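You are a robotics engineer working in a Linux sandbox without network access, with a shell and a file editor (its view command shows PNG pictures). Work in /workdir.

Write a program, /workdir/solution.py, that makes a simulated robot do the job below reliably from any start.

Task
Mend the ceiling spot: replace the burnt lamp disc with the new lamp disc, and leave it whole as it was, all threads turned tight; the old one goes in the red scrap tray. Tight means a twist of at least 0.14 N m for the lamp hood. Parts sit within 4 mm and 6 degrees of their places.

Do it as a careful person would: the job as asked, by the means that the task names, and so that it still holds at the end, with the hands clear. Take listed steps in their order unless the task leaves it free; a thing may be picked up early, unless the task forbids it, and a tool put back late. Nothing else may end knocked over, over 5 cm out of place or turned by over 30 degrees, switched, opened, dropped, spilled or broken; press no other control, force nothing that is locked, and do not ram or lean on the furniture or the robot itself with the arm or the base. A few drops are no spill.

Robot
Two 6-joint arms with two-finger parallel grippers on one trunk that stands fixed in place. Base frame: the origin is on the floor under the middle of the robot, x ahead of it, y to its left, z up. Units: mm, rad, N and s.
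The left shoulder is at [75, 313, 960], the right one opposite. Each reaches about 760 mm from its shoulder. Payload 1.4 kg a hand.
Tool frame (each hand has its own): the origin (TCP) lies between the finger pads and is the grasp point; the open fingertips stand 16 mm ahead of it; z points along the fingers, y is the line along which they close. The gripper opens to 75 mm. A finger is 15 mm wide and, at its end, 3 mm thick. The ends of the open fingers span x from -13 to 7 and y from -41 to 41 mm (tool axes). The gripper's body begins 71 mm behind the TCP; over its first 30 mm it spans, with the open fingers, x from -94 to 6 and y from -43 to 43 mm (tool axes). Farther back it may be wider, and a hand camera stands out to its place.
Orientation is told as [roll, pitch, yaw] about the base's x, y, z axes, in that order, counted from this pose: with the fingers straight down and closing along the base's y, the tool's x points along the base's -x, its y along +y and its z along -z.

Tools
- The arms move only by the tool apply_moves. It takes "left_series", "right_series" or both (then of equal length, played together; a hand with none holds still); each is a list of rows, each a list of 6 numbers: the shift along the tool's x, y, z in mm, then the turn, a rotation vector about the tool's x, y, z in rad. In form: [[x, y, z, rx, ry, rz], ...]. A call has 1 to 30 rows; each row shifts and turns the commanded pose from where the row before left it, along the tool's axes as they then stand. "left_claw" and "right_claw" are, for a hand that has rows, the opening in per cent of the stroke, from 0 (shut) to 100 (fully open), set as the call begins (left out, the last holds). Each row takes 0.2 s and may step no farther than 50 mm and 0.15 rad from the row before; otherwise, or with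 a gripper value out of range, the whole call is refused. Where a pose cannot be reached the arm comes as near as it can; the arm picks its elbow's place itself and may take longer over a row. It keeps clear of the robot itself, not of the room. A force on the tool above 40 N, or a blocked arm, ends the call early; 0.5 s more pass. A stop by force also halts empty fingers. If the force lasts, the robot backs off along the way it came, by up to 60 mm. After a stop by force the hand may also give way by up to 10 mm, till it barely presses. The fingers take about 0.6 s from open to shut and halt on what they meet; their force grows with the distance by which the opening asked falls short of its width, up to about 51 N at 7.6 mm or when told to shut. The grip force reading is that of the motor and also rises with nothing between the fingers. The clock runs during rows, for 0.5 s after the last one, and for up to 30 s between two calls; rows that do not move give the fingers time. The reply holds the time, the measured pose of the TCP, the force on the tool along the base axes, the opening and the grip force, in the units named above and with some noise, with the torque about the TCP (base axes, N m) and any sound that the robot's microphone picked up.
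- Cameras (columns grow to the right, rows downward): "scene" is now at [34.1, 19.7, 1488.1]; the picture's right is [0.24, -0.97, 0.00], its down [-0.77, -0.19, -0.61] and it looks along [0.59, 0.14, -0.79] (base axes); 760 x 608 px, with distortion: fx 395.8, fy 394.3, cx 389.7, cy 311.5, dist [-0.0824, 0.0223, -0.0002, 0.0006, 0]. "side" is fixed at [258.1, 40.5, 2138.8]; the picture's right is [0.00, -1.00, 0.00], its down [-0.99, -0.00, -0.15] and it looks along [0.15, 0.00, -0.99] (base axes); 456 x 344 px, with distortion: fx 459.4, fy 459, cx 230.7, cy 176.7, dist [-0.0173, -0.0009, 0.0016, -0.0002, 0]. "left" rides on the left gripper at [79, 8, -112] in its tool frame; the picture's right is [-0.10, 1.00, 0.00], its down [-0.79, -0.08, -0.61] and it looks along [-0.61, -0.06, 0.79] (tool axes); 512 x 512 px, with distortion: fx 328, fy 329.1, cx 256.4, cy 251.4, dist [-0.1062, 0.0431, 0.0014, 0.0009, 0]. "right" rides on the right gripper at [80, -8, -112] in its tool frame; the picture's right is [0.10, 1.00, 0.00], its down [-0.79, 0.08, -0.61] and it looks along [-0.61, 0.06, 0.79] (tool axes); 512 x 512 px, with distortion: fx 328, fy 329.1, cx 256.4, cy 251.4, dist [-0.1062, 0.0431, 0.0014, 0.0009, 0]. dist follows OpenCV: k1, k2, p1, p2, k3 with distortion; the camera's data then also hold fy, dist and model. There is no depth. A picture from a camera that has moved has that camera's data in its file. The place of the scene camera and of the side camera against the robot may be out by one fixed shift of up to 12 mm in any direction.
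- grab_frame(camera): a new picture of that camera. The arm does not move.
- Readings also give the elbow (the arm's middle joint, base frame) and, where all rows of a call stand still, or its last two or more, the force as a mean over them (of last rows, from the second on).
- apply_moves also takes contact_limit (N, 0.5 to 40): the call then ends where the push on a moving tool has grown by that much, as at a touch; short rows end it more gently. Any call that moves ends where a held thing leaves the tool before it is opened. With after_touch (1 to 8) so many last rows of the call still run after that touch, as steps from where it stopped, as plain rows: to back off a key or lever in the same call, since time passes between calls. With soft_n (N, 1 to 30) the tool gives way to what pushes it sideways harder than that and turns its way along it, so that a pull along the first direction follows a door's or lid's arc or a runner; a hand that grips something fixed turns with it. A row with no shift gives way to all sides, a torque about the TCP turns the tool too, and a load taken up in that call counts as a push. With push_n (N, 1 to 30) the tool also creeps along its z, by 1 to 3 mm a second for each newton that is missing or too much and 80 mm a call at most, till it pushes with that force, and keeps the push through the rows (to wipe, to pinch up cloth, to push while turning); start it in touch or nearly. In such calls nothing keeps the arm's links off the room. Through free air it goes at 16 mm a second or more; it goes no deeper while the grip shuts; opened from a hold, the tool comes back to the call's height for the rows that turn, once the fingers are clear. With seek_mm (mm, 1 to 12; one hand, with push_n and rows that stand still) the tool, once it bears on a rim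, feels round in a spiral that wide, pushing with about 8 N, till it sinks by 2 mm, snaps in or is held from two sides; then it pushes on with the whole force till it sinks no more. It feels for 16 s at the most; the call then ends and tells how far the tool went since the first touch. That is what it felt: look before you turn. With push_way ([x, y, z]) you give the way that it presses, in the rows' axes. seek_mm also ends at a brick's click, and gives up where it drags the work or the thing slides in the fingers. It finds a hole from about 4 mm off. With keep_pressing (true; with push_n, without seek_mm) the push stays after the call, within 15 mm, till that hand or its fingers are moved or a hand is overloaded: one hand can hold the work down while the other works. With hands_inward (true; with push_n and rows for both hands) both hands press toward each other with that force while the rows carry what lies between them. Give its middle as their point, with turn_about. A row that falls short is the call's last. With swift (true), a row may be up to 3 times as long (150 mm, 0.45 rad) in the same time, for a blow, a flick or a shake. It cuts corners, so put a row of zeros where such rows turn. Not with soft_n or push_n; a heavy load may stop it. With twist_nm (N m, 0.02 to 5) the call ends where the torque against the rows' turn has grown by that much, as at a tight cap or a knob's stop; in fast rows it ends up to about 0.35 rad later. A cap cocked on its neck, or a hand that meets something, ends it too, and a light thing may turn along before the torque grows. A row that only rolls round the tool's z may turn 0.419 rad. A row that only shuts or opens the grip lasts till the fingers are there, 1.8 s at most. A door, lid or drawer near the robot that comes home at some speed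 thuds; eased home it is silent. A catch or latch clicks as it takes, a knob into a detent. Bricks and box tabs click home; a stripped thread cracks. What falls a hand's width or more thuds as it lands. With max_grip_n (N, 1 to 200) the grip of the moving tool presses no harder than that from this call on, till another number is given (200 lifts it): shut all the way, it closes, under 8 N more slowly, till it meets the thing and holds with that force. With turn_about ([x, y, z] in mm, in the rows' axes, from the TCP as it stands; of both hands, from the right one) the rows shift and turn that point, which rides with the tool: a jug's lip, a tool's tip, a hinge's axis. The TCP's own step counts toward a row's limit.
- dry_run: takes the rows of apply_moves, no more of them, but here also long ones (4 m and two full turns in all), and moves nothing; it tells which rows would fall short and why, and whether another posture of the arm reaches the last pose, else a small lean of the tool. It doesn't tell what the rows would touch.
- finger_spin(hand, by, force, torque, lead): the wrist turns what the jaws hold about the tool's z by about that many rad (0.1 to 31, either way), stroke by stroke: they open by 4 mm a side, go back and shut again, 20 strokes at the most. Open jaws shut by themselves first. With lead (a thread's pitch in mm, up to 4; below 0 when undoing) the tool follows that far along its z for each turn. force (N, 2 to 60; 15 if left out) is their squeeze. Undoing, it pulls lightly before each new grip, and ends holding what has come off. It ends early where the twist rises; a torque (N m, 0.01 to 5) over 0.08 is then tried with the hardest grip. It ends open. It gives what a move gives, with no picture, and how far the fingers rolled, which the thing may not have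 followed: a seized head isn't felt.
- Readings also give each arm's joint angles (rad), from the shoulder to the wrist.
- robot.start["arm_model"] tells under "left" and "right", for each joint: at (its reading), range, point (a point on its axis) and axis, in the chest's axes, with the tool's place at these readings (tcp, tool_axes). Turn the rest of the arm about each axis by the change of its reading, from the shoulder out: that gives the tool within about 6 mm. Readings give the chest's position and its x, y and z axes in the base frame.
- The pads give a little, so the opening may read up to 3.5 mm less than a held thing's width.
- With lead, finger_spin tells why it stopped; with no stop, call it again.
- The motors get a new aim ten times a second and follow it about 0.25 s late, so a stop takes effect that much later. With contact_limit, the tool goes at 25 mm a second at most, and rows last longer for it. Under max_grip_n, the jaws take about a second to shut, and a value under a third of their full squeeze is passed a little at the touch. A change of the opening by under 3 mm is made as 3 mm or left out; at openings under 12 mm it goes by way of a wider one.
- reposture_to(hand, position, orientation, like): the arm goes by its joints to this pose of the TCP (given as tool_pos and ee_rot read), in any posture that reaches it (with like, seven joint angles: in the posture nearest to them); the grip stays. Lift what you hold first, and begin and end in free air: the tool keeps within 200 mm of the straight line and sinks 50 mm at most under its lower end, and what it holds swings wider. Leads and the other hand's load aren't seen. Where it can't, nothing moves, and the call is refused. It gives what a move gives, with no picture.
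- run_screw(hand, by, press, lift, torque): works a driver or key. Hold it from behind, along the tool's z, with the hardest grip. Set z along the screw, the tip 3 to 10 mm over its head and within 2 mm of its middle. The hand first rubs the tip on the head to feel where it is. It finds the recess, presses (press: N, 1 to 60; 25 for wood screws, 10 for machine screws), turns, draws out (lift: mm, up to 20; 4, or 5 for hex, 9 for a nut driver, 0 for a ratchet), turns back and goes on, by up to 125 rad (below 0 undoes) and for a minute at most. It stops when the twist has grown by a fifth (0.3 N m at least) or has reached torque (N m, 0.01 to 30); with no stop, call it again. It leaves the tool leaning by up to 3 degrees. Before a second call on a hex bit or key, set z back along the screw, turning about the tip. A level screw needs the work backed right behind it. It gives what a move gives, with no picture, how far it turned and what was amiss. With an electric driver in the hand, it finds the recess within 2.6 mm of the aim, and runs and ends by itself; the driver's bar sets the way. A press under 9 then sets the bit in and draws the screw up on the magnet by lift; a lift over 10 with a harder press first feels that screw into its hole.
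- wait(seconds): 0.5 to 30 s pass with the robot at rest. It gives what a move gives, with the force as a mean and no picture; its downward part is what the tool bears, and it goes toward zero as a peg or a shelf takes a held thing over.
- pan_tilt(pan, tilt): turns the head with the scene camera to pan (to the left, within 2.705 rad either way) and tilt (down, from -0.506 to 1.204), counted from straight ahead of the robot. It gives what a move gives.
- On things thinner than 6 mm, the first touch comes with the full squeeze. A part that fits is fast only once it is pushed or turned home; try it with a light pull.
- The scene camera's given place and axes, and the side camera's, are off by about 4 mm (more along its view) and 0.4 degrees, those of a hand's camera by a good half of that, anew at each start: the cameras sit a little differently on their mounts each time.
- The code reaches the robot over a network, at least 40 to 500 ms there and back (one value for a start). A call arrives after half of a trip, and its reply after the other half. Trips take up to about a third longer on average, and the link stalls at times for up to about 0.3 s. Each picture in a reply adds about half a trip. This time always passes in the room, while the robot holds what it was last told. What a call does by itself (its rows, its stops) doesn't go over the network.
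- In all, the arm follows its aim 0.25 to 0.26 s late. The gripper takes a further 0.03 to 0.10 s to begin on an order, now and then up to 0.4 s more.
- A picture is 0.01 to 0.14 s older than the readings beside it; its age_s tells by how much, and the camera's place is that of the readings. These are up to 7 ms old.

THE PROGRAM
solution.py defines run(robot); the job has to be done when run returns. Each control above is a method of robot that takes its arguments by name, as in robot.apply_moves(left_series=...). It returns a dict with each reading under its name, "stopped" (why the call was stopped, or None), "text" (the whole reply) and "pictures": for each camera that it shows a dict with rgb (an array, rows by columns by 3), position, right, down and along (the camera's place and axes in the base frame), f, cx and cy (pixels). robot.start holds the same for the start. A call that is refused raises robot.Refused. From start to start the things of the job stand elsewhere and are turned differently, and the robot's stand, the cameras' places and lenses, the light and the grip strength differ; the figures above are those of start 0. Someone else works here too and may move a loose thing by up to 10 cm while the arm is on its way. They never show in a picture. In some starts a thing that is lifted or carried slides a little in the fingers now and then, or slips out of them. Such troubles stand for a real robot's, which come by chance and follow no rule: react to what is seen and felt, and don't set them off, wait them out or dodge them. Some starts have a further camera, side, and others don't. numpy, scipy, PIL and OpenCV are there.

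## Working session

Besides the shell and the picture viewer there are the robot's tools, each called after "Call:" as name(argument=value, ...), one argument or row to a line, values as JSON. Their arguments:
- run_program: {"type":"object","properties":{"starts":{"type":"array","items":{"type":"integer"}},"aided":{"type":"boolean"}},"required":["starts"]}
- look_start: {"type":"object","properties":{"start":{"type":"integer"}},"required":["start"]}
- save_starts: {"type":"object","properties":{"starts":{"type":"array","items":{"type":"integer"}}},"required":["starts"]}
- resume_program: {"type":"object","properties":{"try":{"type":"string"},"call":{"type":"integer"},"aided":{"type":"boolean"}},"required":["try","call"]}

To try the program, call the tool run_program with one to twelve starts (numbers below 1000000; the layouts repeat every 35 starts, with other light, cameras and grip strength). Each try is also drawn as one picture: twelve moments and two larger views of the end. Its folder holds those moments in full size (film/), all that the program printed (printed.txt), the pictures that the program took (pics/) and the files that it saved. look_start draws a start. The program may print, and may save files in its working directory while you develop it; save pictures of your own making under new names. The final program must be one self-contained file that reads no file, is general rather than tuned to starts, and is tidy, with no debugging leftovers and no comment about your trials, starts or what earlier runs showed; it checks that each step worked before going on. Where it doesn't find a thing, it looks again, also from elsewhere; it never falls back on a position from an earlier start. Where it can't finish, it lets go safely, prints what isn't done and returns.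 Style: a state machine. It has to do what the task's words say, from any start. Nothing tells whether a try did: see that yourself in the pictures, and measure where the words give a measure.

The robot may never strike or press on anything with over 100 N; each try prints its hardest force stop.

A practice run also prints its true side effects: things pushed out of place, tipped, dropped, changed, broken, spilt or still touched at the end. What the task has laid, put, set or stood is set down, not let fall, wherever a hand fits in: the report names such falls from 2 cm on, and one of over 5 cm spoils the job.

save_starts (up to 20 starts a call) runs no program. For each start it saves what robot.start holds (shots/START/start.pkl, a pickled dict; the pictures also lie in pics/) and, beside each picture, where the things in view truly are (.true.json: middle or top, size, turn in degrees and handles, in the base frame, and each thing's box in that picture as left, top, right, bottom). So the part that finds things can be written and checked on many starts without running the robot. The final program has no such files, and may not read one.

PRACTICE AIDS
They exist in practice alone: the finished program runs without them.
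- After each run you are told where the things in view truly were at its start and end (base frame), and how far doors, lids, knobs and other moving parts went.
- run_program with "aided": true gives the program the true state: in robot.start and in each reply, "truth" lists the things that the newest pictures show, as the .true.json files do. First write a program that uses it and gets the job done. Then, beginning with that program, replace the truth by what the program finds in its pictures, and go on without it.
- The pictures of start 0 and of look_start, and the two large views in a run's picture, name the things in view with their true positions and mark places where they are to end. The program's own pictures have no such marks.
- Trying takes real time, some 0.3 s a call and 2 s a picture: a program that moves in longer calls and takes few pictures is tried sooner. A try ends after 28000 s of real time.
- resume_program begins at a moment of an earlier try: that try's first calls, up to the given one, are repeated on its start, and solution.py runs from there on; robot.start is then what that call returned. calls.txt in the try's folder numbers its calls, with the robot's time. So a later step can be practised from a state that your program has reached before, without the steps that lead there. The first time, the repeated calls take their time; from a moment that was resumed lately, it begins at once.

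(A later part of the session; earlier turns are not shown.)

```bash
cd /workdir/dev; cat p3_arm.py p4_room.py
```

```text
# ---------------------------------------------------------------- arm control

DEAD_BAND = np.array([5.0, 22.0, 14.0, 14.0, 11.0, 11.0]) / 1000
DRIFT = np.r_[[0.06] * 3, [0.00025] * 3, 0.005 * DEAD_BAND]
LEAST_STEP = np.array([1.0, 1.0, 1.0, 2.0, 2.0, 4.0]) / 1000
PLAY = np.array([3.2, 1.8, 0.7, 0.7, 2.0, 1.7]) / 1000
STIFFNESS = np.array([80.0, 80.0, 80.0, 10.0, 10.0, 10.0]) * 1000


class Trouble(Exception):
    """A step did not work out; the state machine decides what comes next."""


def eased(poses):
    """The poses after the first, with the last step split so that the arm slows down before it stops."""
    (p, R), (end_p, end_R) = poses[-2:]
    turn = rotvec(end_R @ R.T)
    shares = (0.55, 0.85) if np.linalg.norm(end_p - p) > 6 or np.linalg.norm(turn) > 0.03 else ()
    return poses[1:-1] + [(p + k * (end_p - p), rot(k * turn) @ R) for k in shares] + poses[-1:]


class Calibration:
    """Kalman filter for what lies between the motors' readings and the true hand and camera.

    State: joint offsets, joint flex under the hand's weight, the camera's shift and turn on
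    its mount, and the foot of the upright thing that serves as the target.
    """

    def __init__(self, side):
        self.side = side
        self.x = np.zeros(21)
        self.x[9:11] = 0.008, 0.005
        sigma = [0.012] * 3 + [0.035] * 3 + [0, 0.001, 0.002, 0.008, 0.008, 0] + [2.0] * 3 + [0.003] * 3 + [0] * 3
        self.P = np.diag(np.square(sigma))

    def weight_torque(self, q):
        points, axes, R = chain(self.side, q)
        return (np.cross(points[5] + 50 * R[:, 2] - points[:-1], -0.012 * UP) * axes).sum(1)

    def joint_error(self, q):
        return self.x[:6] + self.x[6:12] * self.weight_torque(q)

    def set_target(self, foot, across, height):
        self.x[18:] = foot
        self.P[18:], self.P[:, 18:] = 0, 0
        self.P[18:, 18:] = np.diag(np.square([across, across, height]))

    def sensitivity(self, q, eye, point):
        """How a thing that the camera sees at point shifts and turns with the state."""
        points, axes, R = chain(self.side, q)
        joints = np.vstack([np.cross(axes, point - points[:-1]).T, axes.T])
        mount = np.block([[R, np.cross(R.T, point - eye).T], [np.zeros((3, 3)), R]])
        return np.hstack([joints, joints * self.weight_torque(q), mount, -np.eye(6, 3)])

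    def update(self, H, residual, noise, gate=40.0):
        S = H @ self.P @ H.T + noise
        if residual @ np.linalg.solve(S, residual) > gate:
            return False
        gain = np.linalg.solve(S, H @ self.P).T
        self.x = self.x + gain @ residual
        self.P = self.P - gain @ S @ gain.T
        return True

    def observe(self, q, eye, body):
        residual = np.r_[self.x[18:] - body.foot, turn_onto(body.axis, UP)[:2]]
        noise = body.cov[:5, :5] + np.diag(np.square([0.5, 0.5, 0.5, 0.0015, 0.0015]))
        return self.update(self.sensitivity(q, eye, body.foot)[:5], residual, noise)


class Hold:
    """A part in the fingers: where it was taken, and its foot and axis in the tool's frame."""

    def __init__(self, part, body, p, R):
        self.part, self.origin = part, body.foot
        self.settle(body, p, R)

    def settle(self, body, p, R):
        self.foot, self.axis = R.T @ (body.foot - p), R.T @ body.axis

    def body(self, p, R):
        return Body(self.part.shape, p + R @ self.foot, R @ self.axis)

    def pose(self, foot, R):
        """The tool pose, turned about as R, that stands the part upright at foot."""
        R = rot(turn_onto(R @ self.axis, UP)) @ R
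        return foot - R @ self.foot, R

    def lean(self):
        return float(np.arctan2(-self.axis[0], -self.axis[2]))

    def balls(self):
        across = Body(self.part.shape, self.foot, self.axis).axes()[:2] * (self.part.width / 2 - 6)
        rims = [self.foot + h * self.axis + heading(a)[:2] @ across
                for a in np.arange(6) * np.pi / 3 for h in (6, self.part.height - 6)]
        return np.c_[rims, np.full(len(rims), 7.0)]


class Arm:
    """One arm, driven joint by joint so that friction and play can be allowed for.

    Poses given to it and taken from it are true ones, by its calibration.
    """

    def __init__(self, robot, side):
        self.robot, self.side = robot, side
        self.cal, self.calibrated, self.hold, self.wood = Calibration(side), False, None, None
        self.band, self.shift = DEAD_BAND.copy(), np.zeros(3)
        self.way, self.slack, self.load, self.trim = np.zeros((4, 6))
        self.doubt = np.diag(np.r_[[1.5] * 3, [0.004] * 3, 0.25 * DEAD_BAND] ** 2)
        self.read(robot.start)
        self.aim = self.motors.copy()

    def read(self, reply):
        roll, pitch, yaw = reply[self.side + "_ee_rot"]
        self.read_R = rot(UP * yaw) @ rot(EY * pitch) @ rot(EX * roll) @ DOWN
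        self.read_p = np.array(reply[self.side + "_tool_pos"], float)
        self.motors = inverse(self.side, self.read_p, self.read_R)
        self.gap = reply[self.side + "_finger_gap"]
        self.force = np.array(reply.get(self.side + "_mean force", reply[self.side + "_ft_force"]))
        self.torque = np.array(reply[self.side + "_ft_torque"])

    def joints(self):
        return self.motors + self.slack + self.cal.joint_error(self.motors)

    def pose(self):
        p, R = forward(self.side, self.joints())
        return p + self.shift, R

    def margin(self, p, R):
        """How far (rad) a pose stays inside the joints' usable range."""
        q = inverse(self.side, p - self.shift, R)
        return float(min((q - JOINT_LOW).min(), (JOINT_HIGH - q).min()))

    def stretch(self, p, R):
        """How far (rad) the elbow is straighter than is good for small moves."""
        return max(0.0, 1.25 - inverse(self.side, p - self.shift, R)[2])

    def forearm(self, p, R):
        """Balls (tool frame) round the wrist and forearm for a pose."""
        elbow, wrist = chain(self.side, inverse(self.side, p - self.shift, R))[0][2:4] + self.shift
        return np.c_[(np.linspace(wrist, elbow + 40 * UP, 4)[:3] - p) @ R, np.full(3, 45.0)]

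    def bearing(self, point):
        d = point - SHOULDER[self.side]
        return float(np.arctan2(d[1], d[0]))

    def place(self, point):
        p, R = self.pose()
        return p + R @ point

    def held(self):
        return self.hold.body(*self.pose())

    def balls(self):
        return np.vstack([hand_balls(self.gap)] + ([self.hold.balls()] if self.hold else []))

    def look(self):
        view = View(self.robot.grab_frame(camera=self.side)["pictures"][self.side])
        p, R = self.pose()
        view.eye = p + R @ (self.read_R.T @ (view.eye - self.read_p) + self.cal.x[12:15])
        view.axes = view.axes @ (R @ rot(self.cal.x[15:18]) @ self.read_R.T).T
        view.blockers.append(hand_blocks(p, R, self.gap))
        view.wood, view.deepest_shade = self.wood, -2.2
        return view

    def send(self, aims, **options):
        """Plays joint aims as rows. Gives the reason if the robot did not carry them out."""
        rows, (p, R) = [], forward(self.side, self.aim)
        for start, end in zip([self.aim] + aims, aims):
            goal_p, goal_R = forward(self.side, end)
            n = int(max(np.linalg.norm(goal_p - p) / 46, np.linalg.norm(rotvec(R.T @ goal_R)) / 0.14)) + 1
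            for k in range(1, n + 1):
                next_p, next_R = forward(self.side, start + (end - start) * k / n)
                rows.append(np.r_[R.T @ (next_p - p), rotvec(R.T @ next_R)].tolist())
                p, R = next_p, next_R
        self.aim = aims[-1]
        for part in np.array_split(rows, -(-len(rows) // 30)):
            reply = self.robot.apply_moves(**{self.side + "_series": part.tolist()}, **options)
            self.read(reply)
            if reply["stopped"] or "out of reach" in reply["text"]:
                self.aim, self.way, self.load = self.motors.copy(), np.zeros(6), np.zeros(6)
                self.doubt += np.diag(100 * DRIFT**2)
                return reply["stopped"] or "out of reach"
        return None

    def follow(self, poses, press=0.0, touching=False):
        """Leads the hand through poses, pressing down (N). Each joint is aimed ahead by its friction and play."""
        before, lag = self.motors, self.aim - self.motors - self.load
        motors, slack, way, run, aims = before, self.slack, self.way, np.zeros(6), []
        lift = (self.hold.part.weight if self.hold else 0) - press
        for p, R in poses:
            q = inverse(self.side, p - self.shift, R)
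            if (q < JOINT_LOW - 0.09).any() or (q > JOINT_HIGH + 0.06).any():
                raise Trouble("a pose is out of the %s arm's reach" % self.side)
            step = q - self.cal.joint_error(q) - motors - slack
            moving = np.abs(step) > LEAST_STEP
            run = np.where(moving & (np.sign(step) != way), 0, run) + moving * np.abs(step)
            way = np.where(moving, np.sign(step), way)
            motors = np.where(moving, motors + slack + step + PLAY * way, motors)
            slack = np.where(moving, -PLAY * way, slack)
            self.trim = np.where(way == self.way, self.trim, 0)
            lag = np.where(moving, way * self.band + self.trim, lag)
            load = lift * jacobian(self.side, q)[2] / STIFFNESS
            aims.append(motors + lag + load)
        self.way, self.load = way, load
        stopped = self.send(aims + aims[-1:])
        self.slack = np.where(run > 0.02, slack, np.clip(self.slack + before - self.motors, -PLAY, PLAY))
        if stopped:
            raise Trouble("the %s arm was stopped: %s" % (self.side, stopped))
        self.doubt += np.diag(DRIFT**2 * (1 + 2 * press + 20 * min(np.abs(self.motors - before).max(), 1.0)))
        if not press and not touching:
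            self.learn_friction(run > 0.5 * self.band + 0.002, aims[-1] - aims[max(-len(aims), -2)])

    def learn_friction(self, ran, speed):
        """Kalman step, by the joints that ran, for where the commanded pose truly lies and how far they trail it."""
        to_joints = np.linalg.inv(jacobian(self.side, self.motors))
        scatter = 1.5**2 * to_joints[:, :3] @ to_joints[:, :3].T + np.diag((0.35 * DEAD_BAND) ** 2 + (0.1 * speed) ** 2)
        H = np.c_[to_joints, np.diag(self.way)][ran]
        gain = self.doubt @ H.T @ np.linalg.inv(H @ self.doubt @ H.T + scatter[np.ix_(ran, ran)])
        change = gain @ self.excess_lag()[ran]
        self.aim = self.aim - to_joints @ change[:6]
        self.band = np.clip(self.band + change[6:], 0.4 * DEAD_BAND, 2 * DEAD_BAND)
        self.doubt = self.doubt - gain @ H @ self.doubt
        self.trim = self.trim + 0.45 * ran * (self.excess_lag() - self.trim)

    def excess_lag(self):
        return self.aim - self.motors - self.load - self.way * self.band

    def route(self, waypoints, step, turn):
        poses, (p, R) = [], self.pose()
        for goal_p, goal_R in waypoints:
            w = rotvec(goal_R @ R.T)
            n = int(max(np.linalg.norm(goal_p - p) / step, np.linalg.norm(w) / turn)) + 1
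            poses += [(p + (goal_p - p) * k / n, rot(w * k / n) @ R) for k in range(1, n + 1)]
            p, R = goal_p, goal_R
        return poses

    def move(self, *waypoints, step=28.0, turn=0.1, touching=False):
        self.follow(eased([self.pose()] + self.route(waypoints, step, turn)), touching=touching)

    def rise(self, height, step=12.0):
        p, R = self.pose()
        self.move((p + height * UP, R), step=step)

    def glide(self, point, goal, touching=False, upright=False):
        """Lowers a point of the tool's frame to a goal, sideways first. The hand turns with the arm's swing,
        so that the joints which would only make tiny steps stay still; upright also rights what it holds."""
        p, R = self.pose()
        now = p + R @ point
        tilt = turn_onto(R @ self.hold.axis, UP) if upright else np.zeros(3)
        if 0.014 < np.linalg.norm(tilt) < 0.12:
            R = rot(0.7 * tilt) @ R
        R = rot(UP * (self.bearing(goal) - self.bearing(now))) @ R
        early = at_height(goal, now[2] + (goal[2] - now[2]) * 0.4)
        step = max(3.0, (now[2] - goal[2]) / 4)
        self.follow(self.route([(early - R @ point, R), (goal - R @ point, R)], step, 0.1), touching=touching)

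    def claw(self, opening):
        before = self.motors
        stopped = self.send([self.aim], **{self.side + "_claw": min(100.0, 100 * opening / OPEN)})
        self.slack = np.clip(self.slack + before - self.motors, -PLAY, PLAY)
        if stopped:
            raise Trouble("the %s arm was stopped: %s" % (self.side, stopped))


# ---------------------------------------------------------------- the table

def distance_inside(mask, step):
    return step * cv2.distanceTransform(np.pad(mask, 1).astype(np.uint8), cv2.DIST_L2, 5)[1:-1, 1:-1]


def is_white(view, body, radius, height):
    """Whether a ring on the body is brighter and cooler than the table round it."""
    change = view.usual_tint(view.ring(body, radius, height)) - view.usual_tint(view.ring(body, radius + 18, 0))
    return change[0] > 0.12 and -0.7 < change[2] < -0.06 and change[1] > -0.3


def envelope(body):
    """An upright shape round a body that stands or lies."""
    if body.stands():
        return body
    return Body(Shape(solids=[(body.shape.radius() + 10, 0, body.highest() - body.lowest())]),
                at_height(body.middle(), body.lowest()))


def on_table(view, body):
    """Whether there is mostly bare table round the body."""
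    body = envelope(body)
    around = view.ring(body, body.shape.radius() + 12, 0)
    return len(around) > 5 and view.is_wood(around).mean() > 0.5


def shown_share(view, body):
    body = envelope(body)
    return len(view.ring(body, body.shape.radius(), body.shape.top() + 1)) / 36


class Tray:
    """The red tray, found as the rectangle that covers most red and least of anything else."""

    STEP = 2.0

    def __init__(self, view, centre, reach):
        points = grid(centre + 11 * UP, reach + 80, reach + 80, self.STEP)
        seen, tint = view.shows(points), view.tint(points)
        lit = seen & (tint[..., 0] >= np.percentile(tint[seen][:, 0], 60))
        red = seen & (tint[..., 1] > np.median(tint[lit][:, 1]) + 0.2)
        red = cv2.morphologyEx(np.uint8(red), cv2.MORPH_CLOSE, np.ones((5, 5)))
        cv2.drawContours(red, cv2.findContours(red, cv2.RETR_EXTERNAL, cv2.CHAIN_APPROX_SIMPLE)[0], -1, 1, cv2.FILLED)
        votes = np.where(seen, 2.0 * red - 1, 0).astype(np.float32)
        cells, yaws = grid(np.zeros(3), 80, 80, self.STEP), np.arange(0, np.pi, np.pi / 24)
        covers = [self.inset(cells, yaw) > 0 for yaw in yaws]
        scores = np.array([cv2.filter2D(votes, -1, np.float32(c / c.sum()), borderType=cv2.BORDER_CONSTANT)
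                           for c in covers])
        best = np.unravel_index(scores.argmax(), scores.shape)
        near = np.linalg.norm(points - points[best[1:]], axis=-1) < 25
        k, i, j = np.nonzero((scores > scores[best] - 0.02) & near)
        self.yaw = np.angle(np.exp(2j * yaws[k]).sum()) / 2
        self.body = Body(TRAY, at_height(points[i, j].mean(0), centre[2]), quality=float(scores[best]))

    def holds_disc(self, view):
        def inside(view, body):
            floor = view.usual_tint(view.ring(body, 31, 0))
            return (self.inset(body.foot - self.body.foot, self.yaw) > 15
                    and view.usual_tint(view.ring(body, 17, 12))[1] < floor[1] - 0.15)

        body = view.search(DISC, self.body.point(TRAY_FLOOR), 45, inside)
        return bool(body and body.quality > 0.45)

    @staticmethod
    def inset(offset, yaw):
        """How far a point, given from the tray's middle, lies inside its rim."""
        return (TRAY_SIZE / 2 - np.abs(offset @ rot(UP * yaw))[..., :2]).min(-1)


class Room:
    """Where the table is bare and what stands up from it, from one picture of the scene camera.

    What stands up is taken to rise from its outline as a slope for the hand, as a wall for the forearm.
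    """

    STEP, SLOPE, WALL, TALLEST = 4.0, 2.2, 12.0, 285.0

    def __init__(self, view, table, known):
        self.table = table
        self.points = grid(np.array([500.0, 60.0, table]), 400, 600, self.STEP)
        view.blockers = [PLATE] + known
        seen, wood = view.shows(self.points), view.is_wood(self.points)
        lit = view.tint(self.points)[..., 0] > view.wood[0] - 0.6
        self.bare = distance_inside(cv2.medianBlur(np.uint8(seen & wood), 3), self.STEP)
        self.strange = cv2.morphologyEx(np.uint8(seen & ~wood), cv2.MORPH_OPEN, np.ones((5, 5)))
        tall = cv2.morphologyEx(np.uint8(seen & ~wood & lit), cv2.MORPH_OPEN, np.ones((3, 3)))
        tall = cv2.morphologyEx(tall, cv2.MORPH_CLOSE, np.ones((9, 9))) & (self.points[..., 0] > 215)
        outside = distance_inside(np.pad(1 - tall, 40, "edge"), self.STEP)[40:-40, 40:-40]
        self.depth = distance_inside(tall, self.STEP) - outside

    def lookup(self, layer, points):
        cell = np.rint((points - self.points[0, 0])[..., :2] / self.STEP).astype(int)
        cell = cell.clip(0, np.array(layer.shape) - 1)
        return layer[cell[..., 0], cell[..., 1]]

    def small_things(self):
        """The places of patches of a part's size that are neither table nor a known body."""
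        _, _, stats, middles = cv2.connectedComponentsWithStats(self.strange)
        small = stats[:, 2:4].max(1) * self.STEP < 150
        return [self.points[int(i), int(j)] for j, i in middles[small]]

    def near_table(self, point):
        return bool((self.bare[np.linalg.norm((self.points - point)[..., :2], axis=-1) < 90] > 8).any())

    def clearance(self, balls, p, R, bodies):
        """The least distance of balls in the tool's frame from the robot, the bodies and all else."""
        X, radius = p + balls[:, :3] @ R.T, balls[:, 3]
        height = X[:, 2] - self.table
        slope = np.where(balls[:, 2] < -150, self.WALL, self.SLOPE)
        steep = (height - slope * self.lookup(self.depth, X)) / np.hypot(1, slope)
        gaps = [np.maximum(steep, height - self.TALLEST), np.where(balls[:, 2] < -60, height, np.inf)]
        mirrored = np.c_[X[:, 0], np.abs(X[:, 1]), X[:, 2]]
        gaps.append(np.linalg.norm((mirrored - PLATE_CORNER).clip(0), axis=1) + 6)
        gaps.append(np.linalg.norm(mirrored - np.c_[[SHOULDER["left"][:2]] * len(X), X[:, 2].clip(max=960)], axis=1) - 55)
        for body in bodies:
            Y = (X - body.foot) @ body.axes().T
            for r, low, high in body.shape.solids:
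                out = np.c_[np.hypot(Y[:, 0], Y[:, 1]) - r, np.maximum(Y[:, 2] - high, low - Y[:, 2])]
                gaps.append(np.linalg.norm(out.clip(0), axis=1))
        return float((np.min(gaps, 0) - radius).min())
```

```bash
cd /workdir/dev; cat p5_plan.py p2c_parts.py p2b_hand.py; cat lg.sh; cat devtools.py
```

```text
# ---------------------------------------------------------------- planning

LEANS = (0.26, 0.4, 0.1, 0.55, -0.05, 0.68, -0.2, 0.8, -0.35, -0.5)
TURNS = sorted(np.arange(-8, 9) * 0.2, key=abs)

Carry = namedtuple("Carry", "cost arm lean_from yaw_from lean_to yaw_to goal")
Sweep = namedtuple("Sweep", "cost arm lean yaw low high")
NO_CARRY = Carry(np.inf, None, 0, 0, 0, 0, None)


class Site:
    """Where a part is taken or left: its foot there, the headroom it needs, and what belongs to the place."""

    def __init__(self, kind, foot, rise, own=None, long_side=None, turns=TURNS):
        self.kind, self.foot, self.rise, self.own = kind, foot, rise, own
        self.long_side, self.turns, self.stances = long_side, turns, {}


class Planner:
    """Chooses arms, hand attitudes, free places and paths that keep clear of everything.

    mishaps: (arm, position, orientation) where a step went wrong; such poses are shunned.
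    """

    def __init__(self, room, arms, bodies, mishaps):
        self.room, self.arms, self.bodies, self.mishaps = room, arms, bodies, mishaps

    def others(self, *own):
        return [body for body in self.bodies if body not in own]

    def gap(self, arm, p, R, balls, bodies):
        return self.room.clearance(np.vstack([balls, arm.forearm(p, R)]), p, R, bodies)

    def strain(self, arm, p, R, balls, bodies):
        """0 for a pose with room to spare, more near a limit, infinite beyond one."""
        spare = arm.margin(p, R)
        gap = self.gap(arm, p, R, balls, bodies) if spare > 0 else 0
        return max(0, 1 - spare / 0.15) ** 2 + 2 * max(0, 1 - gap / 25) ** 2 if gap > 3 else np.inf

    def dislike(self, arm, p, R):
        return sum(np.exp(-(span(p, at) / 60) ** 2 - np.sum(rotvec(R @ turned.T) ** 2) / 0.25**2)
                   for who, at, turned in self.mishaps if who is arm)

    def stance(self, arm, part, site, lean):
        """The cost and yaw of the best way to hold a part at a site with this arm and lean."""
        if (arm, lean) not in site.stances:
            balls, bodies, best = hand_balls(OPEN), self.others(site.own), (np.inf, 0.0)
            for turn in site.turns:
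                yaw = arm.bearing(site.foot) + turn
                cost = 0.4 * turn**2 + (0 if site.long_side is None else 0.5 * np.cos(yaw - site.long_side) ** 2)
                p, R = grip_pose(site.foot + part.grip * UP, yaw, lean)
                cost += self.dislike(arm, p, R) + (4 if site.kind == "base" else 2) * arm.stretch(p, R) ** 2
                for height in (site.rise, 0, site.rise / 2):
                    cost += self.strain(arm, p + height * UP, R, balls, bodies) / 2 if cost < best[0] else 0
                best = min(best, (cost, yaw))
            site.stances[arm, lean] = best
        return site.stances[arm, lean]

    @staticmethod
    def effort(arm, lean):
        return 4 * (lean - LEANS[0]) ** 2 + 0.5 * (not arm.calibrated)

    def direct(self, part, start, goal):
        best = NO_CARRY
        for arm, lean in itertools.product(self.arms, LEANS):
            cost = self.effort(arm, lean) + (60 * max(0, lean - 0.55) ** 2 if goal.kind == "base" else 0)
            if cost < best.cost:
                first, yaw_from = self.stance(arm, part, start, lean)
                second, yaw_to = self.stance(arm, part, goal, lean) if cost + first < best.cost else (np.inf, 0)
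                if cost + first + second < best.cost:
                    best = Carry(cost + first + second, arm, lean, yaw_from, lean, yaw_to, goal)
        return best

    def free_sites(self, part, near):
        """Bare places on the table with their costs, the roomy and near ones first."""
        points, bare = self.room.points[::3, ::3], self.room.bare[::3, ::3] - part.width / 2
        reach = np.min([np.linalg.norm((points - s)[..., :2], axis=-1) for s in SHOULDER.values()], 0)
        usable = (bare > 14) & (reach < 600)
        points = points[usable]
        costs = 3 * (1 - bare[usable] / 55).clip(0) ** 2 + np.linalg.norm((points - near)[:, :2], axis=1) / 400
        taken = []
        for k in costs.argsort():
            if all(span(points[k], other) > 30 for other in taken):
                taken.append(points[k])
                yield costs[k], Site("table", points[k], part.headroom(), turns=(0, -0.5, 0.5, -1, 1))

    def carry(self, part, start, goal=None):
        """The next carry toward goal: straight there, or to a free place if it has to change hands or grip."""
        best = self.direct(part, start, goal) if goal else NO_CARRY
        for cost, site in self.free_sites(part, (start.foot + (goal or start).foot) / 2):
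            cost += 1.5 if goal else 0
            if cost >= best.cost:
                break
            leg = self.direct(part, start, site)
            if goal and cost + leg.cost < best.cost:
                cost += self.direct(part, site, goal).cost
            if cost + leg.cost < best.cost:
                best = leg._replace(cost=cost + leg.cost)
        if best.arm is None:
            raise Trouble("no arm can carry the %s" % part.name)
        return best

    def righting(self, part):
        """A carry that tips a lying part up on to its foot, or else lays it where that is easier."""
        body, best = part.body, NO_CARRY
        grasp, goals = part.grasp(body) - part.grip * UP, []
        for cost, site in itertools.islice(self.free_sites(part, grasp), 30):
            stood = Site("table", site.foot, 40, turns=(0, -0.7, 0.7, -1.3, 1.3))
            laid = Site("table", at_height(site.foot, grasp[2]), 50, turns=(-1.3, 1.3))
            far = min(span(site.foot, shoulder) for shoulder in SHOULDER.values()) / 200
            goals += [(cost, stood, np.pi / 2), (cost + 1.5, stood, np.pi / 2 - 0.3), (cost + 5 + far, laid, 0)]
        goals.sort(key=lambda goal: goal[0])
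        for arm, sense, lean in itertools.product(self.arms, (1, -1), np.arange(-0.75, 1.0, 0.11)):
            along = sense * body.axis @ rot(UP * arm.bearing(grasp))
            start = Site("table", grasp, 60, body, turns=[np.arctan2(along[1], along[0])])
            first, yaw_from = self.stance(arm, part, start, lean)
            for cost, site, tip in goals:
                cost += first + 0.5 * (not arm.calibrated)
                if cost >= best.cost:
                    break
                second, yaw_to = self.stance(arm, part, site, lean + sense * tip)
                if cost + second < best.cost:
                    best = Carry(cost + second, arm, lean, yaw_from, lean + sense * tip, yaw_to, site)
        if best.arm is None:
            raise Trouble("no arm can stand the %s up" % part.name)
        return best

    def resting_place(self, arm):
        """A free site for the part that an arm holds and the hand's orientation there, or None."""
        part, lean, best = arm.hold.part, arm.hold.lean(), (np.inf, None, 0.0)
        for cost, site in self.free_sites(part, self.bodies[0].foot):
            if cost >= best[0]:
                break
            strain, yaw = self.stance(arm, part, site, lean)
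            if cost + strain < best[0]:
                best = (cost + strain, site, yaw)
        return best[1] and (best[1], attitude(best[2], lean))

    def sweep(self, part, site):
        """The arm, lean and range of yaw for turning a part about its axis."""
        best, balls, bodies = Sweep(np.inf, None, 0, 0, 0, 0), hand_balls(OPEN), self.others(site.own)
        for arm, lean in itertools.product(self.arms, LEANS):
            cost, yaw = self.stance(arm, part, site, lean)
            cost += self.effort(arm, lean)
            if cost >= best.cost:
                continue
            ends = []
            for step in (-0.1, 0.1):
                end = yaw
                while abs(end + step - arm.bearing(site.foot)) < 1.35 and self.strain(
                        arm, *grip_pose(site.foot + part.grip * UP, end + step, lean), balls, bodies) < 1:
                    end += step
                ends.append(end)
            cost += 2.6 / max(ends[1] - ends[0], 1e-3) - 1
            if cost < best.cost and ends[1] - ends[0] > 0.7:
                best = Sweep(cost, arm, lean, yaw, *ends)
        if best.arm is None:
            raise Trouble("no arm can turn the %s" % part.name)
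        return best

    def vantage(self, arm, point, turn, lean, distances=(200, 240, 290, 350)):
        """A pose from which the hand's camera sees a point past the fingers, or None."""
        R = attitude(arm.bearing(point) + turn, lean)
        for distance, angle in itertools.product(distances, (0.4, 0.7)):
            p = point - R @ (CAMERA + distance * np.array([-np.sin(angle), 0, np.cos(angle)]))
            if p[2] > point[2] + 50 and self.strain(arm, p, R, hand_balls(OPEN), self.bodies) < 0.6:
                return p, R
        return None

    def path(self, arm, goal_p, goal_R):
        """Waypoints to a pose: the shortest way round or over what stands between."""
        (p, R), balls, best = arm.pose(), arm.balls(), (np.inf, None)
        half = rot(UP * (facing(goal_R) - facing(R)) / 2)
        middle_R = rot(rotvec(half.T @ goal_R @ (half @ R).T) / 2) @ half @ R
        ends = [(arm.margin(*pose), self.gap(arm, *pose, balls, self.bodies)) for pose in ((p, R), (goal_p, goal_R))]
        least_spare, least_gap = np.minimum(np.min(ends, 0) - [0.02, 3], [0, 5])
        top = max(p[2], goal_p[2])
        for height, pull in itertools.product(((p[2] + goal_p[2]) / 2, top, top + 40, top + 90, top + 140),
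                                              (0, 50, 110, -50)):
            waypoints = [(at_height(q, height) - pull * unit(level(q - SHOULDER[arm.side])), turned)
                         for q, turned in ((p, R), ((p + goal_p) / 2, middle_R), (goal_p, goal_R))
                         if q[2] < height - 1 or turned is middle_R] + [(goal_p, goal_R)]
            poses = arm.route(waypoints, 20, 0.15)
            cost = np.linalg.norm(np.diff([p] + [q for q, _ in waypoints], axis=0), axis=1).sum() / 100
            for pose in poses:
                if cost < best[0]:
                    gap = self.gap(arm, *pose, balls, self.bodies)
                    blocked = gap < least_gap or arm.margin(*pose) < least_spare
                    cost += np.inf if blocked else 2 * max(0, 1 - gap / 30) ** 2
            if cost < best[0]:
                best = (cost, waypoints)
        if best[1] is None:
            raise Trouble("no clear path for the %s arm" % arm.side)
        return best[1]


# ---------------------------------------------------------------- the lamp's parts

FLANGE = Shape([(45.15, 7.6, 1, "all"), (44.9, -0.2, 0, "near"), (29, 35.6, 0, "near")],
               solids=[(44.3, 0.5, 7), (28, 8, 38.5)])
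NECK = Shape([(29, 39, 0, "all")], solids=[(24.5, 38, 50.8)])
PIN = Shape([(25, 51.2, 0, "all"), (5.4, 57.3, 0, "far"), (5.7, 52.3, 0, "near")], solids=[(4.5, 51, 56.5)])
DISC = Shape([(23.3, 12, 0, "all"), (15.05, 18, 0, "all"), (23.1, -0.2, 0, "near")],
             [(23.3, 1, 11)], [(22.6, 0.5, 11.5), (14.5, 11.5, 17.5)])
REFLECTOR = Shape([(23.3, 24, 0, "all"), (19.5, 24, 0, "all"), (23.3, 0, 0, "near")],
                  [(23.3, 1, 23)], [(22.8, 0.5, 23.5)])
LENS = Shape([(23.3, 16.9, 0, "all"), (19.5, 16.9, 0, "all"), (23.3, 6, 0, "near")],
             [(23.3, 7, 16)], [(17, 0.5, 6.5), (22.8, 6.5, 16.4)])
LOUVRE = Shape([(23.3, 15.8, -1, "far"), (23.3, 15.8, 0, "near"), (16, 15.8, -1, "all"), (23.3, 5.9, 0, "near")],
               [(23.3, 6.5, 15)], [(17, 0.5, 6.4), (22.8, 6.4, 15.2)])
HOOD = Shape([(28.1, 73, 0, "all"), (20.8, 73.1, -1, "all"), (20.8, 69.5, 0, "far"), (29, -0.1, 0, "all")],
             [(29.1, 3, 70)], [(27.8, 0.5, 68.5)])
HOOD_TUBE = Shape([(28.6, 0, 0, "all"), (28.6, 73, 0, "all")], HOOD.walls, [(27.8, 0.5, 72.5)])
HOOD_GROOVES = Shape([(29.1, h, 0, "all") for h in range(4, 14)], solids=HOOD_TUBE.solids)
TRAY = Shape(solids=[(72, 0, 22)])
TRAY_SIZE, TRAY_FLOOR = np.array([120.0, 90.0]), 4.0
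HOOD_TIGHT, HOOD_LOOSE, THREAD = 40.5, 45.0, 3 * 2 * np.pi
TABLE_GUESS = 740.0
HOVER = 22.0


class Part:
    """A piece of the lamp, or a pile of pieces that is carried as one.

    grip: where the fingertips take it, over its own foot.
    seat: where its foot belongs, over the base's foot.
    entry: the height of its foot at which it begins to slip over what is under it.
    stops: heights between these two at which its place is checked on the way down.
    body: where it was last seen on the table.
    """

    def __init__(self, name, shape, height, grip, seat, entry, stops=(), width=46.6, weight=0.1):
        self.name, self.shape, self.height, self.width, self.weight = name, shape, height, width, weight
        self.grip, self.seat, self.entry, self.stops = grip, seat, entry, stops
        self.pieces, self.body = [self], None

    def headroom(self):
        """How far the hand has to rise from its grip to be well clear of the part."""
        return self.height - self.grip + HOVER

    def grasp(self, body):
        """Where the fingertips belong; a lying part is taken a little under its axis."""
        return body.point(self.grip) - (0 if body.stands() else 7) * UP


def piled(pieces, floor):
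    """The shape of pieces that sit on one another, counted from the height floor."""
    shapes = [piece.shape.covered() for piece in pieces[:-1]] + [pieces[-1].shape]
    return sum((shape.raised(piece.seat - floor) for piece, shape in zip(pieces, shapes)), Shape())


def pile(pieces):
    first, last = pieces[0], pieces[-1]
    if first is last:
        return first
    part = Part(" with ".join(piece.name for piece in pieces), piled(pieces, first.seat),
                last.seat + last.height - first.seat, first.grip, first.seat, first.entry,
                weight=sum(piece.weight for piece in pieces))
    part.pieces = pieces
    return part


class Blocks:
    """Convex solids, given by their faces in a frame, that hide things from a camera."""

    def __init__(self, solids, p=np.zeros(3), R=np.eye(3)):
        self.solids, self.p, self.R = solids, p, R

    def hides(self, points, eye, grow=0.0):
        X, d = (points - self.p) @ self.R, (eye - points) @ self.R
        hidden = np.zeros(len(X), bool)
        for faces in self.solids:
            rate = d @ faces[:, :3].T
            t = (grow - faces[:, 3] - X @ faces[:, :3].T) / np.where(np.abs(rate) < 1e-9, 1e-9, rate)
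            hidden |= np.where(rate < 0, t, 0).max(1).clip(0) < np.where(rate < 0, 1, t).min(1).clip(max=1)
        return hidden


# ---------------------------------------------------------------- the robot's own shape

OPEN = 75.0
CAMERA = np.array([79.0, 0.0, -112.0])
PLATE_CORNER = np.array([174.0, 412.0, 852.0])
PLATE = Blocks([ConvexHull(list(itertools.product((-200, 162), (-400, 400), (846, 850)))).equations])
PALM = ConvexHull(list(itertools.product((-94, 11), (-70, 70), (-60, -101)))).equations
FINGER = ConvexHull([[7, 0, 16], [7, 3, 16], [-9, 0, 15], [-9, 3, 15], [4, 10, -8], [10, 23, -51],
                     [8, 0, -71], [8, 27, -71], [-76, 0, -71], [-76, 27, -71]]).equations


def hand_blocks(p, R, gap):
    finger = FINGER - np.outer(FINGER[:, 1], [0, 0, 0, gap / 2])
    return Blocks([finger, finger * [1, -1, 1, 1], PALM], p, R)


def hand_balls(gap):
    """Balls (x, y, z, radius; tool frame) that cover the fingers, palm, camera and wrist."""
    half = [[-1, gap / 2 + 1, 9, 7], [-8, gap / 2 + 3, -14, 11], [-6, gap / 2 + 9, -42, 15],
            [-42, gap / 2 + 9, -52, 15], [-10, 50, -85, 20], [-75, 50, -85, 22]]
    middle = [[*CAMERA, 21], [40, 0, -125, 20], [-44, 0, -120, 45], [-44, 0, -166, 42]]
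    return np.vstack([half, np.array(half) * [1, -1, 1, 1], middle])


def pad_tip(lean):
    """The lowest part of the finger pads, in the tool's frame."""
    return np.array([np.interp(lean, (-0.6, 0, 0.6), (-6, -1, 4)), 0, 15.5])


def grip_pose(point, yaw, lean):
    R = attitude(yaw, lean)
    return point - R @ pad_tip(lean), R


#!/bin/bash
# lg.sh run from to [exclude-regex]
python3 - "$@" <<'PY'
import sys,re
run,a,b=sys.argv[1],int(sys.argv[2]),int(sys.argv[3]);ex=sys.argv[4] if len(sys.argv)>4 else 'find_things|find_spot|tray__|claw'
n=0
for l in open('/workdir/runs/%s/log.txt'%run):
    m=re.match(r'\s*(?:==)?\s*[#!]?\s*[A-Za-z_]*\s*(\d+)',l)
    if m:n=int(m.group(1))
    if a<=n<=b and not re.search(ex,l):
        l=re.sub(r'\s+',' ',l.strip()).replace('-> None ','').replace('[ ','[').replace(' ]',']').replace('reflector with lens and louvre','optics');print(l[:170])
PY


# ======== development only
import pickle,time,sys,traceback
np.set_printoptions(precision=2,suppress=True,linewidth=190)
import types
_print=print;_log=open('log.txt','w')
def log(*a): _print(*a,file=_log,flush=True)
SAID=[]
def print(*a): SAID.append('#%d %s'%(SPY.n,' '.join(map(str,a))));log('#%d'%SPY.n,*a)
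class Spy:
    def __init__(s,robot):
        s._r=robot;s.start=robot.start;s.Refused=robot.Refused;s.truth=robot.start.get('truth');s.n=0;s.last=robot.start;s.pics=0;s.seen={}
    def __getattr__(s,name):
        def f(**kw):
            r=getattr(s._r,name)(**kw);s.n+=1;s.pics+=name=='grab_frame'
            if 'truth' in r:
                s.truth=r['truth']
                if name=='grab_frame':s.tell()
            if 'clock' in r:s.last=r
            extra=[l for l in r['text'].split('\n') if not l.startswith(('left_','right_','chest','head','clock','left joints','right joints','taken'))]
            if extra:log('  !',s.n,name,extra)
            if any('leant' in l or 'force' in l for l in extra):SAID.append('#%d %s'%(s.n,extra))
            return r
        return f
    def tell(s):
        out=[]
        for t in s.truth or []:
            if any(w in t['name'] for w in('lamp','reflector','lens','louvre','tray')):
                v=np.array(t.get('centre',t.get('top'))+[t['yaw'],t.get('tilt',0)]);n=t['name'].replace('spot lamp ','').replace('lamp ','')
                if n not in s.seen or np.abs(v-s.seen[n]).max()>0:out.append('%s %d %d %d y%d t%d'%(n,*v))
                s.seen[n]=v
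        if out:log('    T',s.n,' | '.join(out))
def brief(x):
    if isinstance(x,Body):return 'B%s ax%s q%.2f e%.0f'%(x.foot.round(1),(x.axis[:2]*100).round(1),x.quality,x.evidence)
    if isinstance(x,Part):return '+'.join(p.name[:5] for p in x.pieces)
    if isinstance(x,Arm):return x.side
    if isinstance(x,Site):return '%s%s'%(x.kind,x.foot.round())
    if isinstance(x,(float,np.floating)):return '%.2f'%x
    if isinstance(x,(tuple,list)) and len(x)>10:return '..'
    if isinstance(x,(tuple,list)):return '('+' '.join(brief(y) for y in x)+')'
    if isinstance(x,np.ndarray):return str(x) if x.ndim==1 else ''
    if isinstance(x,(View,Shape)) or callable(x):return ''
    return str(x)
def trace(cls,name,args=True,after=None,indent='  '):
    f=getattr(cls,name)
    def g(self,*a,**k):
        try:r=f(self,*a,**k)
        except Trouble as e:
            log(indent+name,SPY.n,'TROUBLE',e);raise
        log(indent+name,SPY.n,brief(a) if args else '','->',brief(r),after(self,*a) if after else '');return r
    g.__name__=name;setattr(cls,name,g)
def state(name):
    f=getattr(Job,name)
    def g(self):
        log('==',name,SPY.n,'t=%.0f'%SPY.last['clock'])
        if name!='survey' and name!='decide':
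            rb=self.robot;self.robot=None
            for a in self.arms:a.robot=None
            pl=self.planner;ov=self.overview;self.planner=self.overview=None
            try:pickle.dump(self,open('job%d.pkl'%SPY.n,'wb'))
            except Exception as e:log('no pickle',e)
            self.robot=rb;self.planner=pl;self.overview=ov
            for a in self.arms:a.robot=rb
        return f(self)
    g.__name__=name;setattr(Job,name,g)
_look=Arm.look
def look(self):
    v=_look(self);b=v.blockers[0];v.name='v%03d'%SPY.n
    pickle.dump(dict(jpg=cv2.imencode('.png',v.rgb)[1],position=v.eye,right=v.axes[0],down=v.axes[1],along=v.axes[2],f=v.focal[0],fy=v.focal[1],cx=v.centre[0],cy=v.centre[1],dist=v.dist,hand=(b.p,b.R,self.gap),truth=SPY.truth),open(v.name+'.pkl','wb'));return v
Arm.look=look
SENDS=[];_send=Arm.send
def send(self,aims,**k):
    a0,m0=self.aim.copy(),self.motors.copy();r=_send(self,aims,**k)
    SENDS.append(dict(n=SPY.n,side=self.side,a0=a0,m0=m0,aims=np.array(aims),m1=self.motors.copy(),load=self.load.copy(),band=self.band.copy(),way=self.way.copy(),stop=r,by=[sys._getframe(i).f_code.co_name for i in (1,2,3,4)],F=self.force,T=self.torque));return r
Arm.send=send
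_find=View.find
def find(self,guess,reach,spread):
    b=_find(self,guess,reach,spread)
    if sys._getframe(1).f_code.co_name not in('search','<listcomp>'):log('      find',SPY.n,sys._getframe(1).f_code.co_name,'r%d'%reach,brief(b),'d',(b.foot-guess.foot).round(1))
    return b
View.find=find
for n in 'survey inspect stand_up search learn_arm unscrew take_off scrap put_on tighten put_aside finish recover give_up'.split():state(n)
trace(View,'search',indent='      ');trace(Planner,'carry');trace(Planner,'righting');trace(View,'edginess',args=False);trace(Room,'small_things');trace(Planner,'sweep')
trace(Job,'calibrate',after=lambda s,a,*_:'%s %s %s band %s'%((a.cal.x[:12]*1000).round(),a.cal.x[12:15],a.cal.x[18:],(a.band*1000).round()))
trace(Job,'measure');trace(Job,'place_part',indent='    ');trace(Tray,'holds_disc',args=False);trace(Job,'slip_on',after=lambda s,a,*_:'foot %s F%s'%(a.held().foot-s.spot.foot,a.force))
trace(Job,'turn_hood',args=False,after=lambda s,w,y,p:'yaw %.2f by %.2f press %.0f F%s turns %.2f'%(facing(w.arm.pose()[1]),y,p,w.arm.force,s.thread/2/np.pi))
trace(Job,'see_hold',args=False,indent='    ',after=lambda s,a:'%s %s gap %.1f'%(a.hold.foot,a.hold.axis*100,a.gap))
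def gl(a,pt,g,*_):
    m=a.place(pt)-g;b=a.bearing(g);return '%s z%.1f miss r%.1f t%.1f z%.1f'%(sys._getframe(2).f_code.co_name,g[2]-740,m@heading(b),m@heading(b+np.pi/2),m[2])
trace(Arm,'glide',args=False,indent='    ',after=gl)
trace(Arm,'claw',indent='    ',after=lambda a,o:'gap %.1f'%a.gap)
trace(Tray,'__init__',args=False,indent='      tray',after=lambda t,*a:'%s yaw %.0f'%(brief(t.body),np.degrees(t.yaw)))
_run=run
MOST_TROUBLES=8
def run(robot):
    global SPY
    _m=types.ModuleType(__name__);_m.__dict__.update(globals());sys.modules[__name__]=_m
    SPY=Spy(robot);t=time.process_time()
    try:_run(SPY)
    except Exception:print(traceback.format_exc())
    print('end clock %.0f pics %d cpu %.0f'%(SPY.last['clock'],SPY.pics,time.process_time()-t))
    pickle.dump(SENDS,open('sends.pkl','wb'))
    for l in SAID if len(SAID)<7 else SAID[:3]+['... %d more'%(len(SAID)-6)]+SAID[-3:]:_print(l[-700:] if 'Traceback' in l else l[:130])
```

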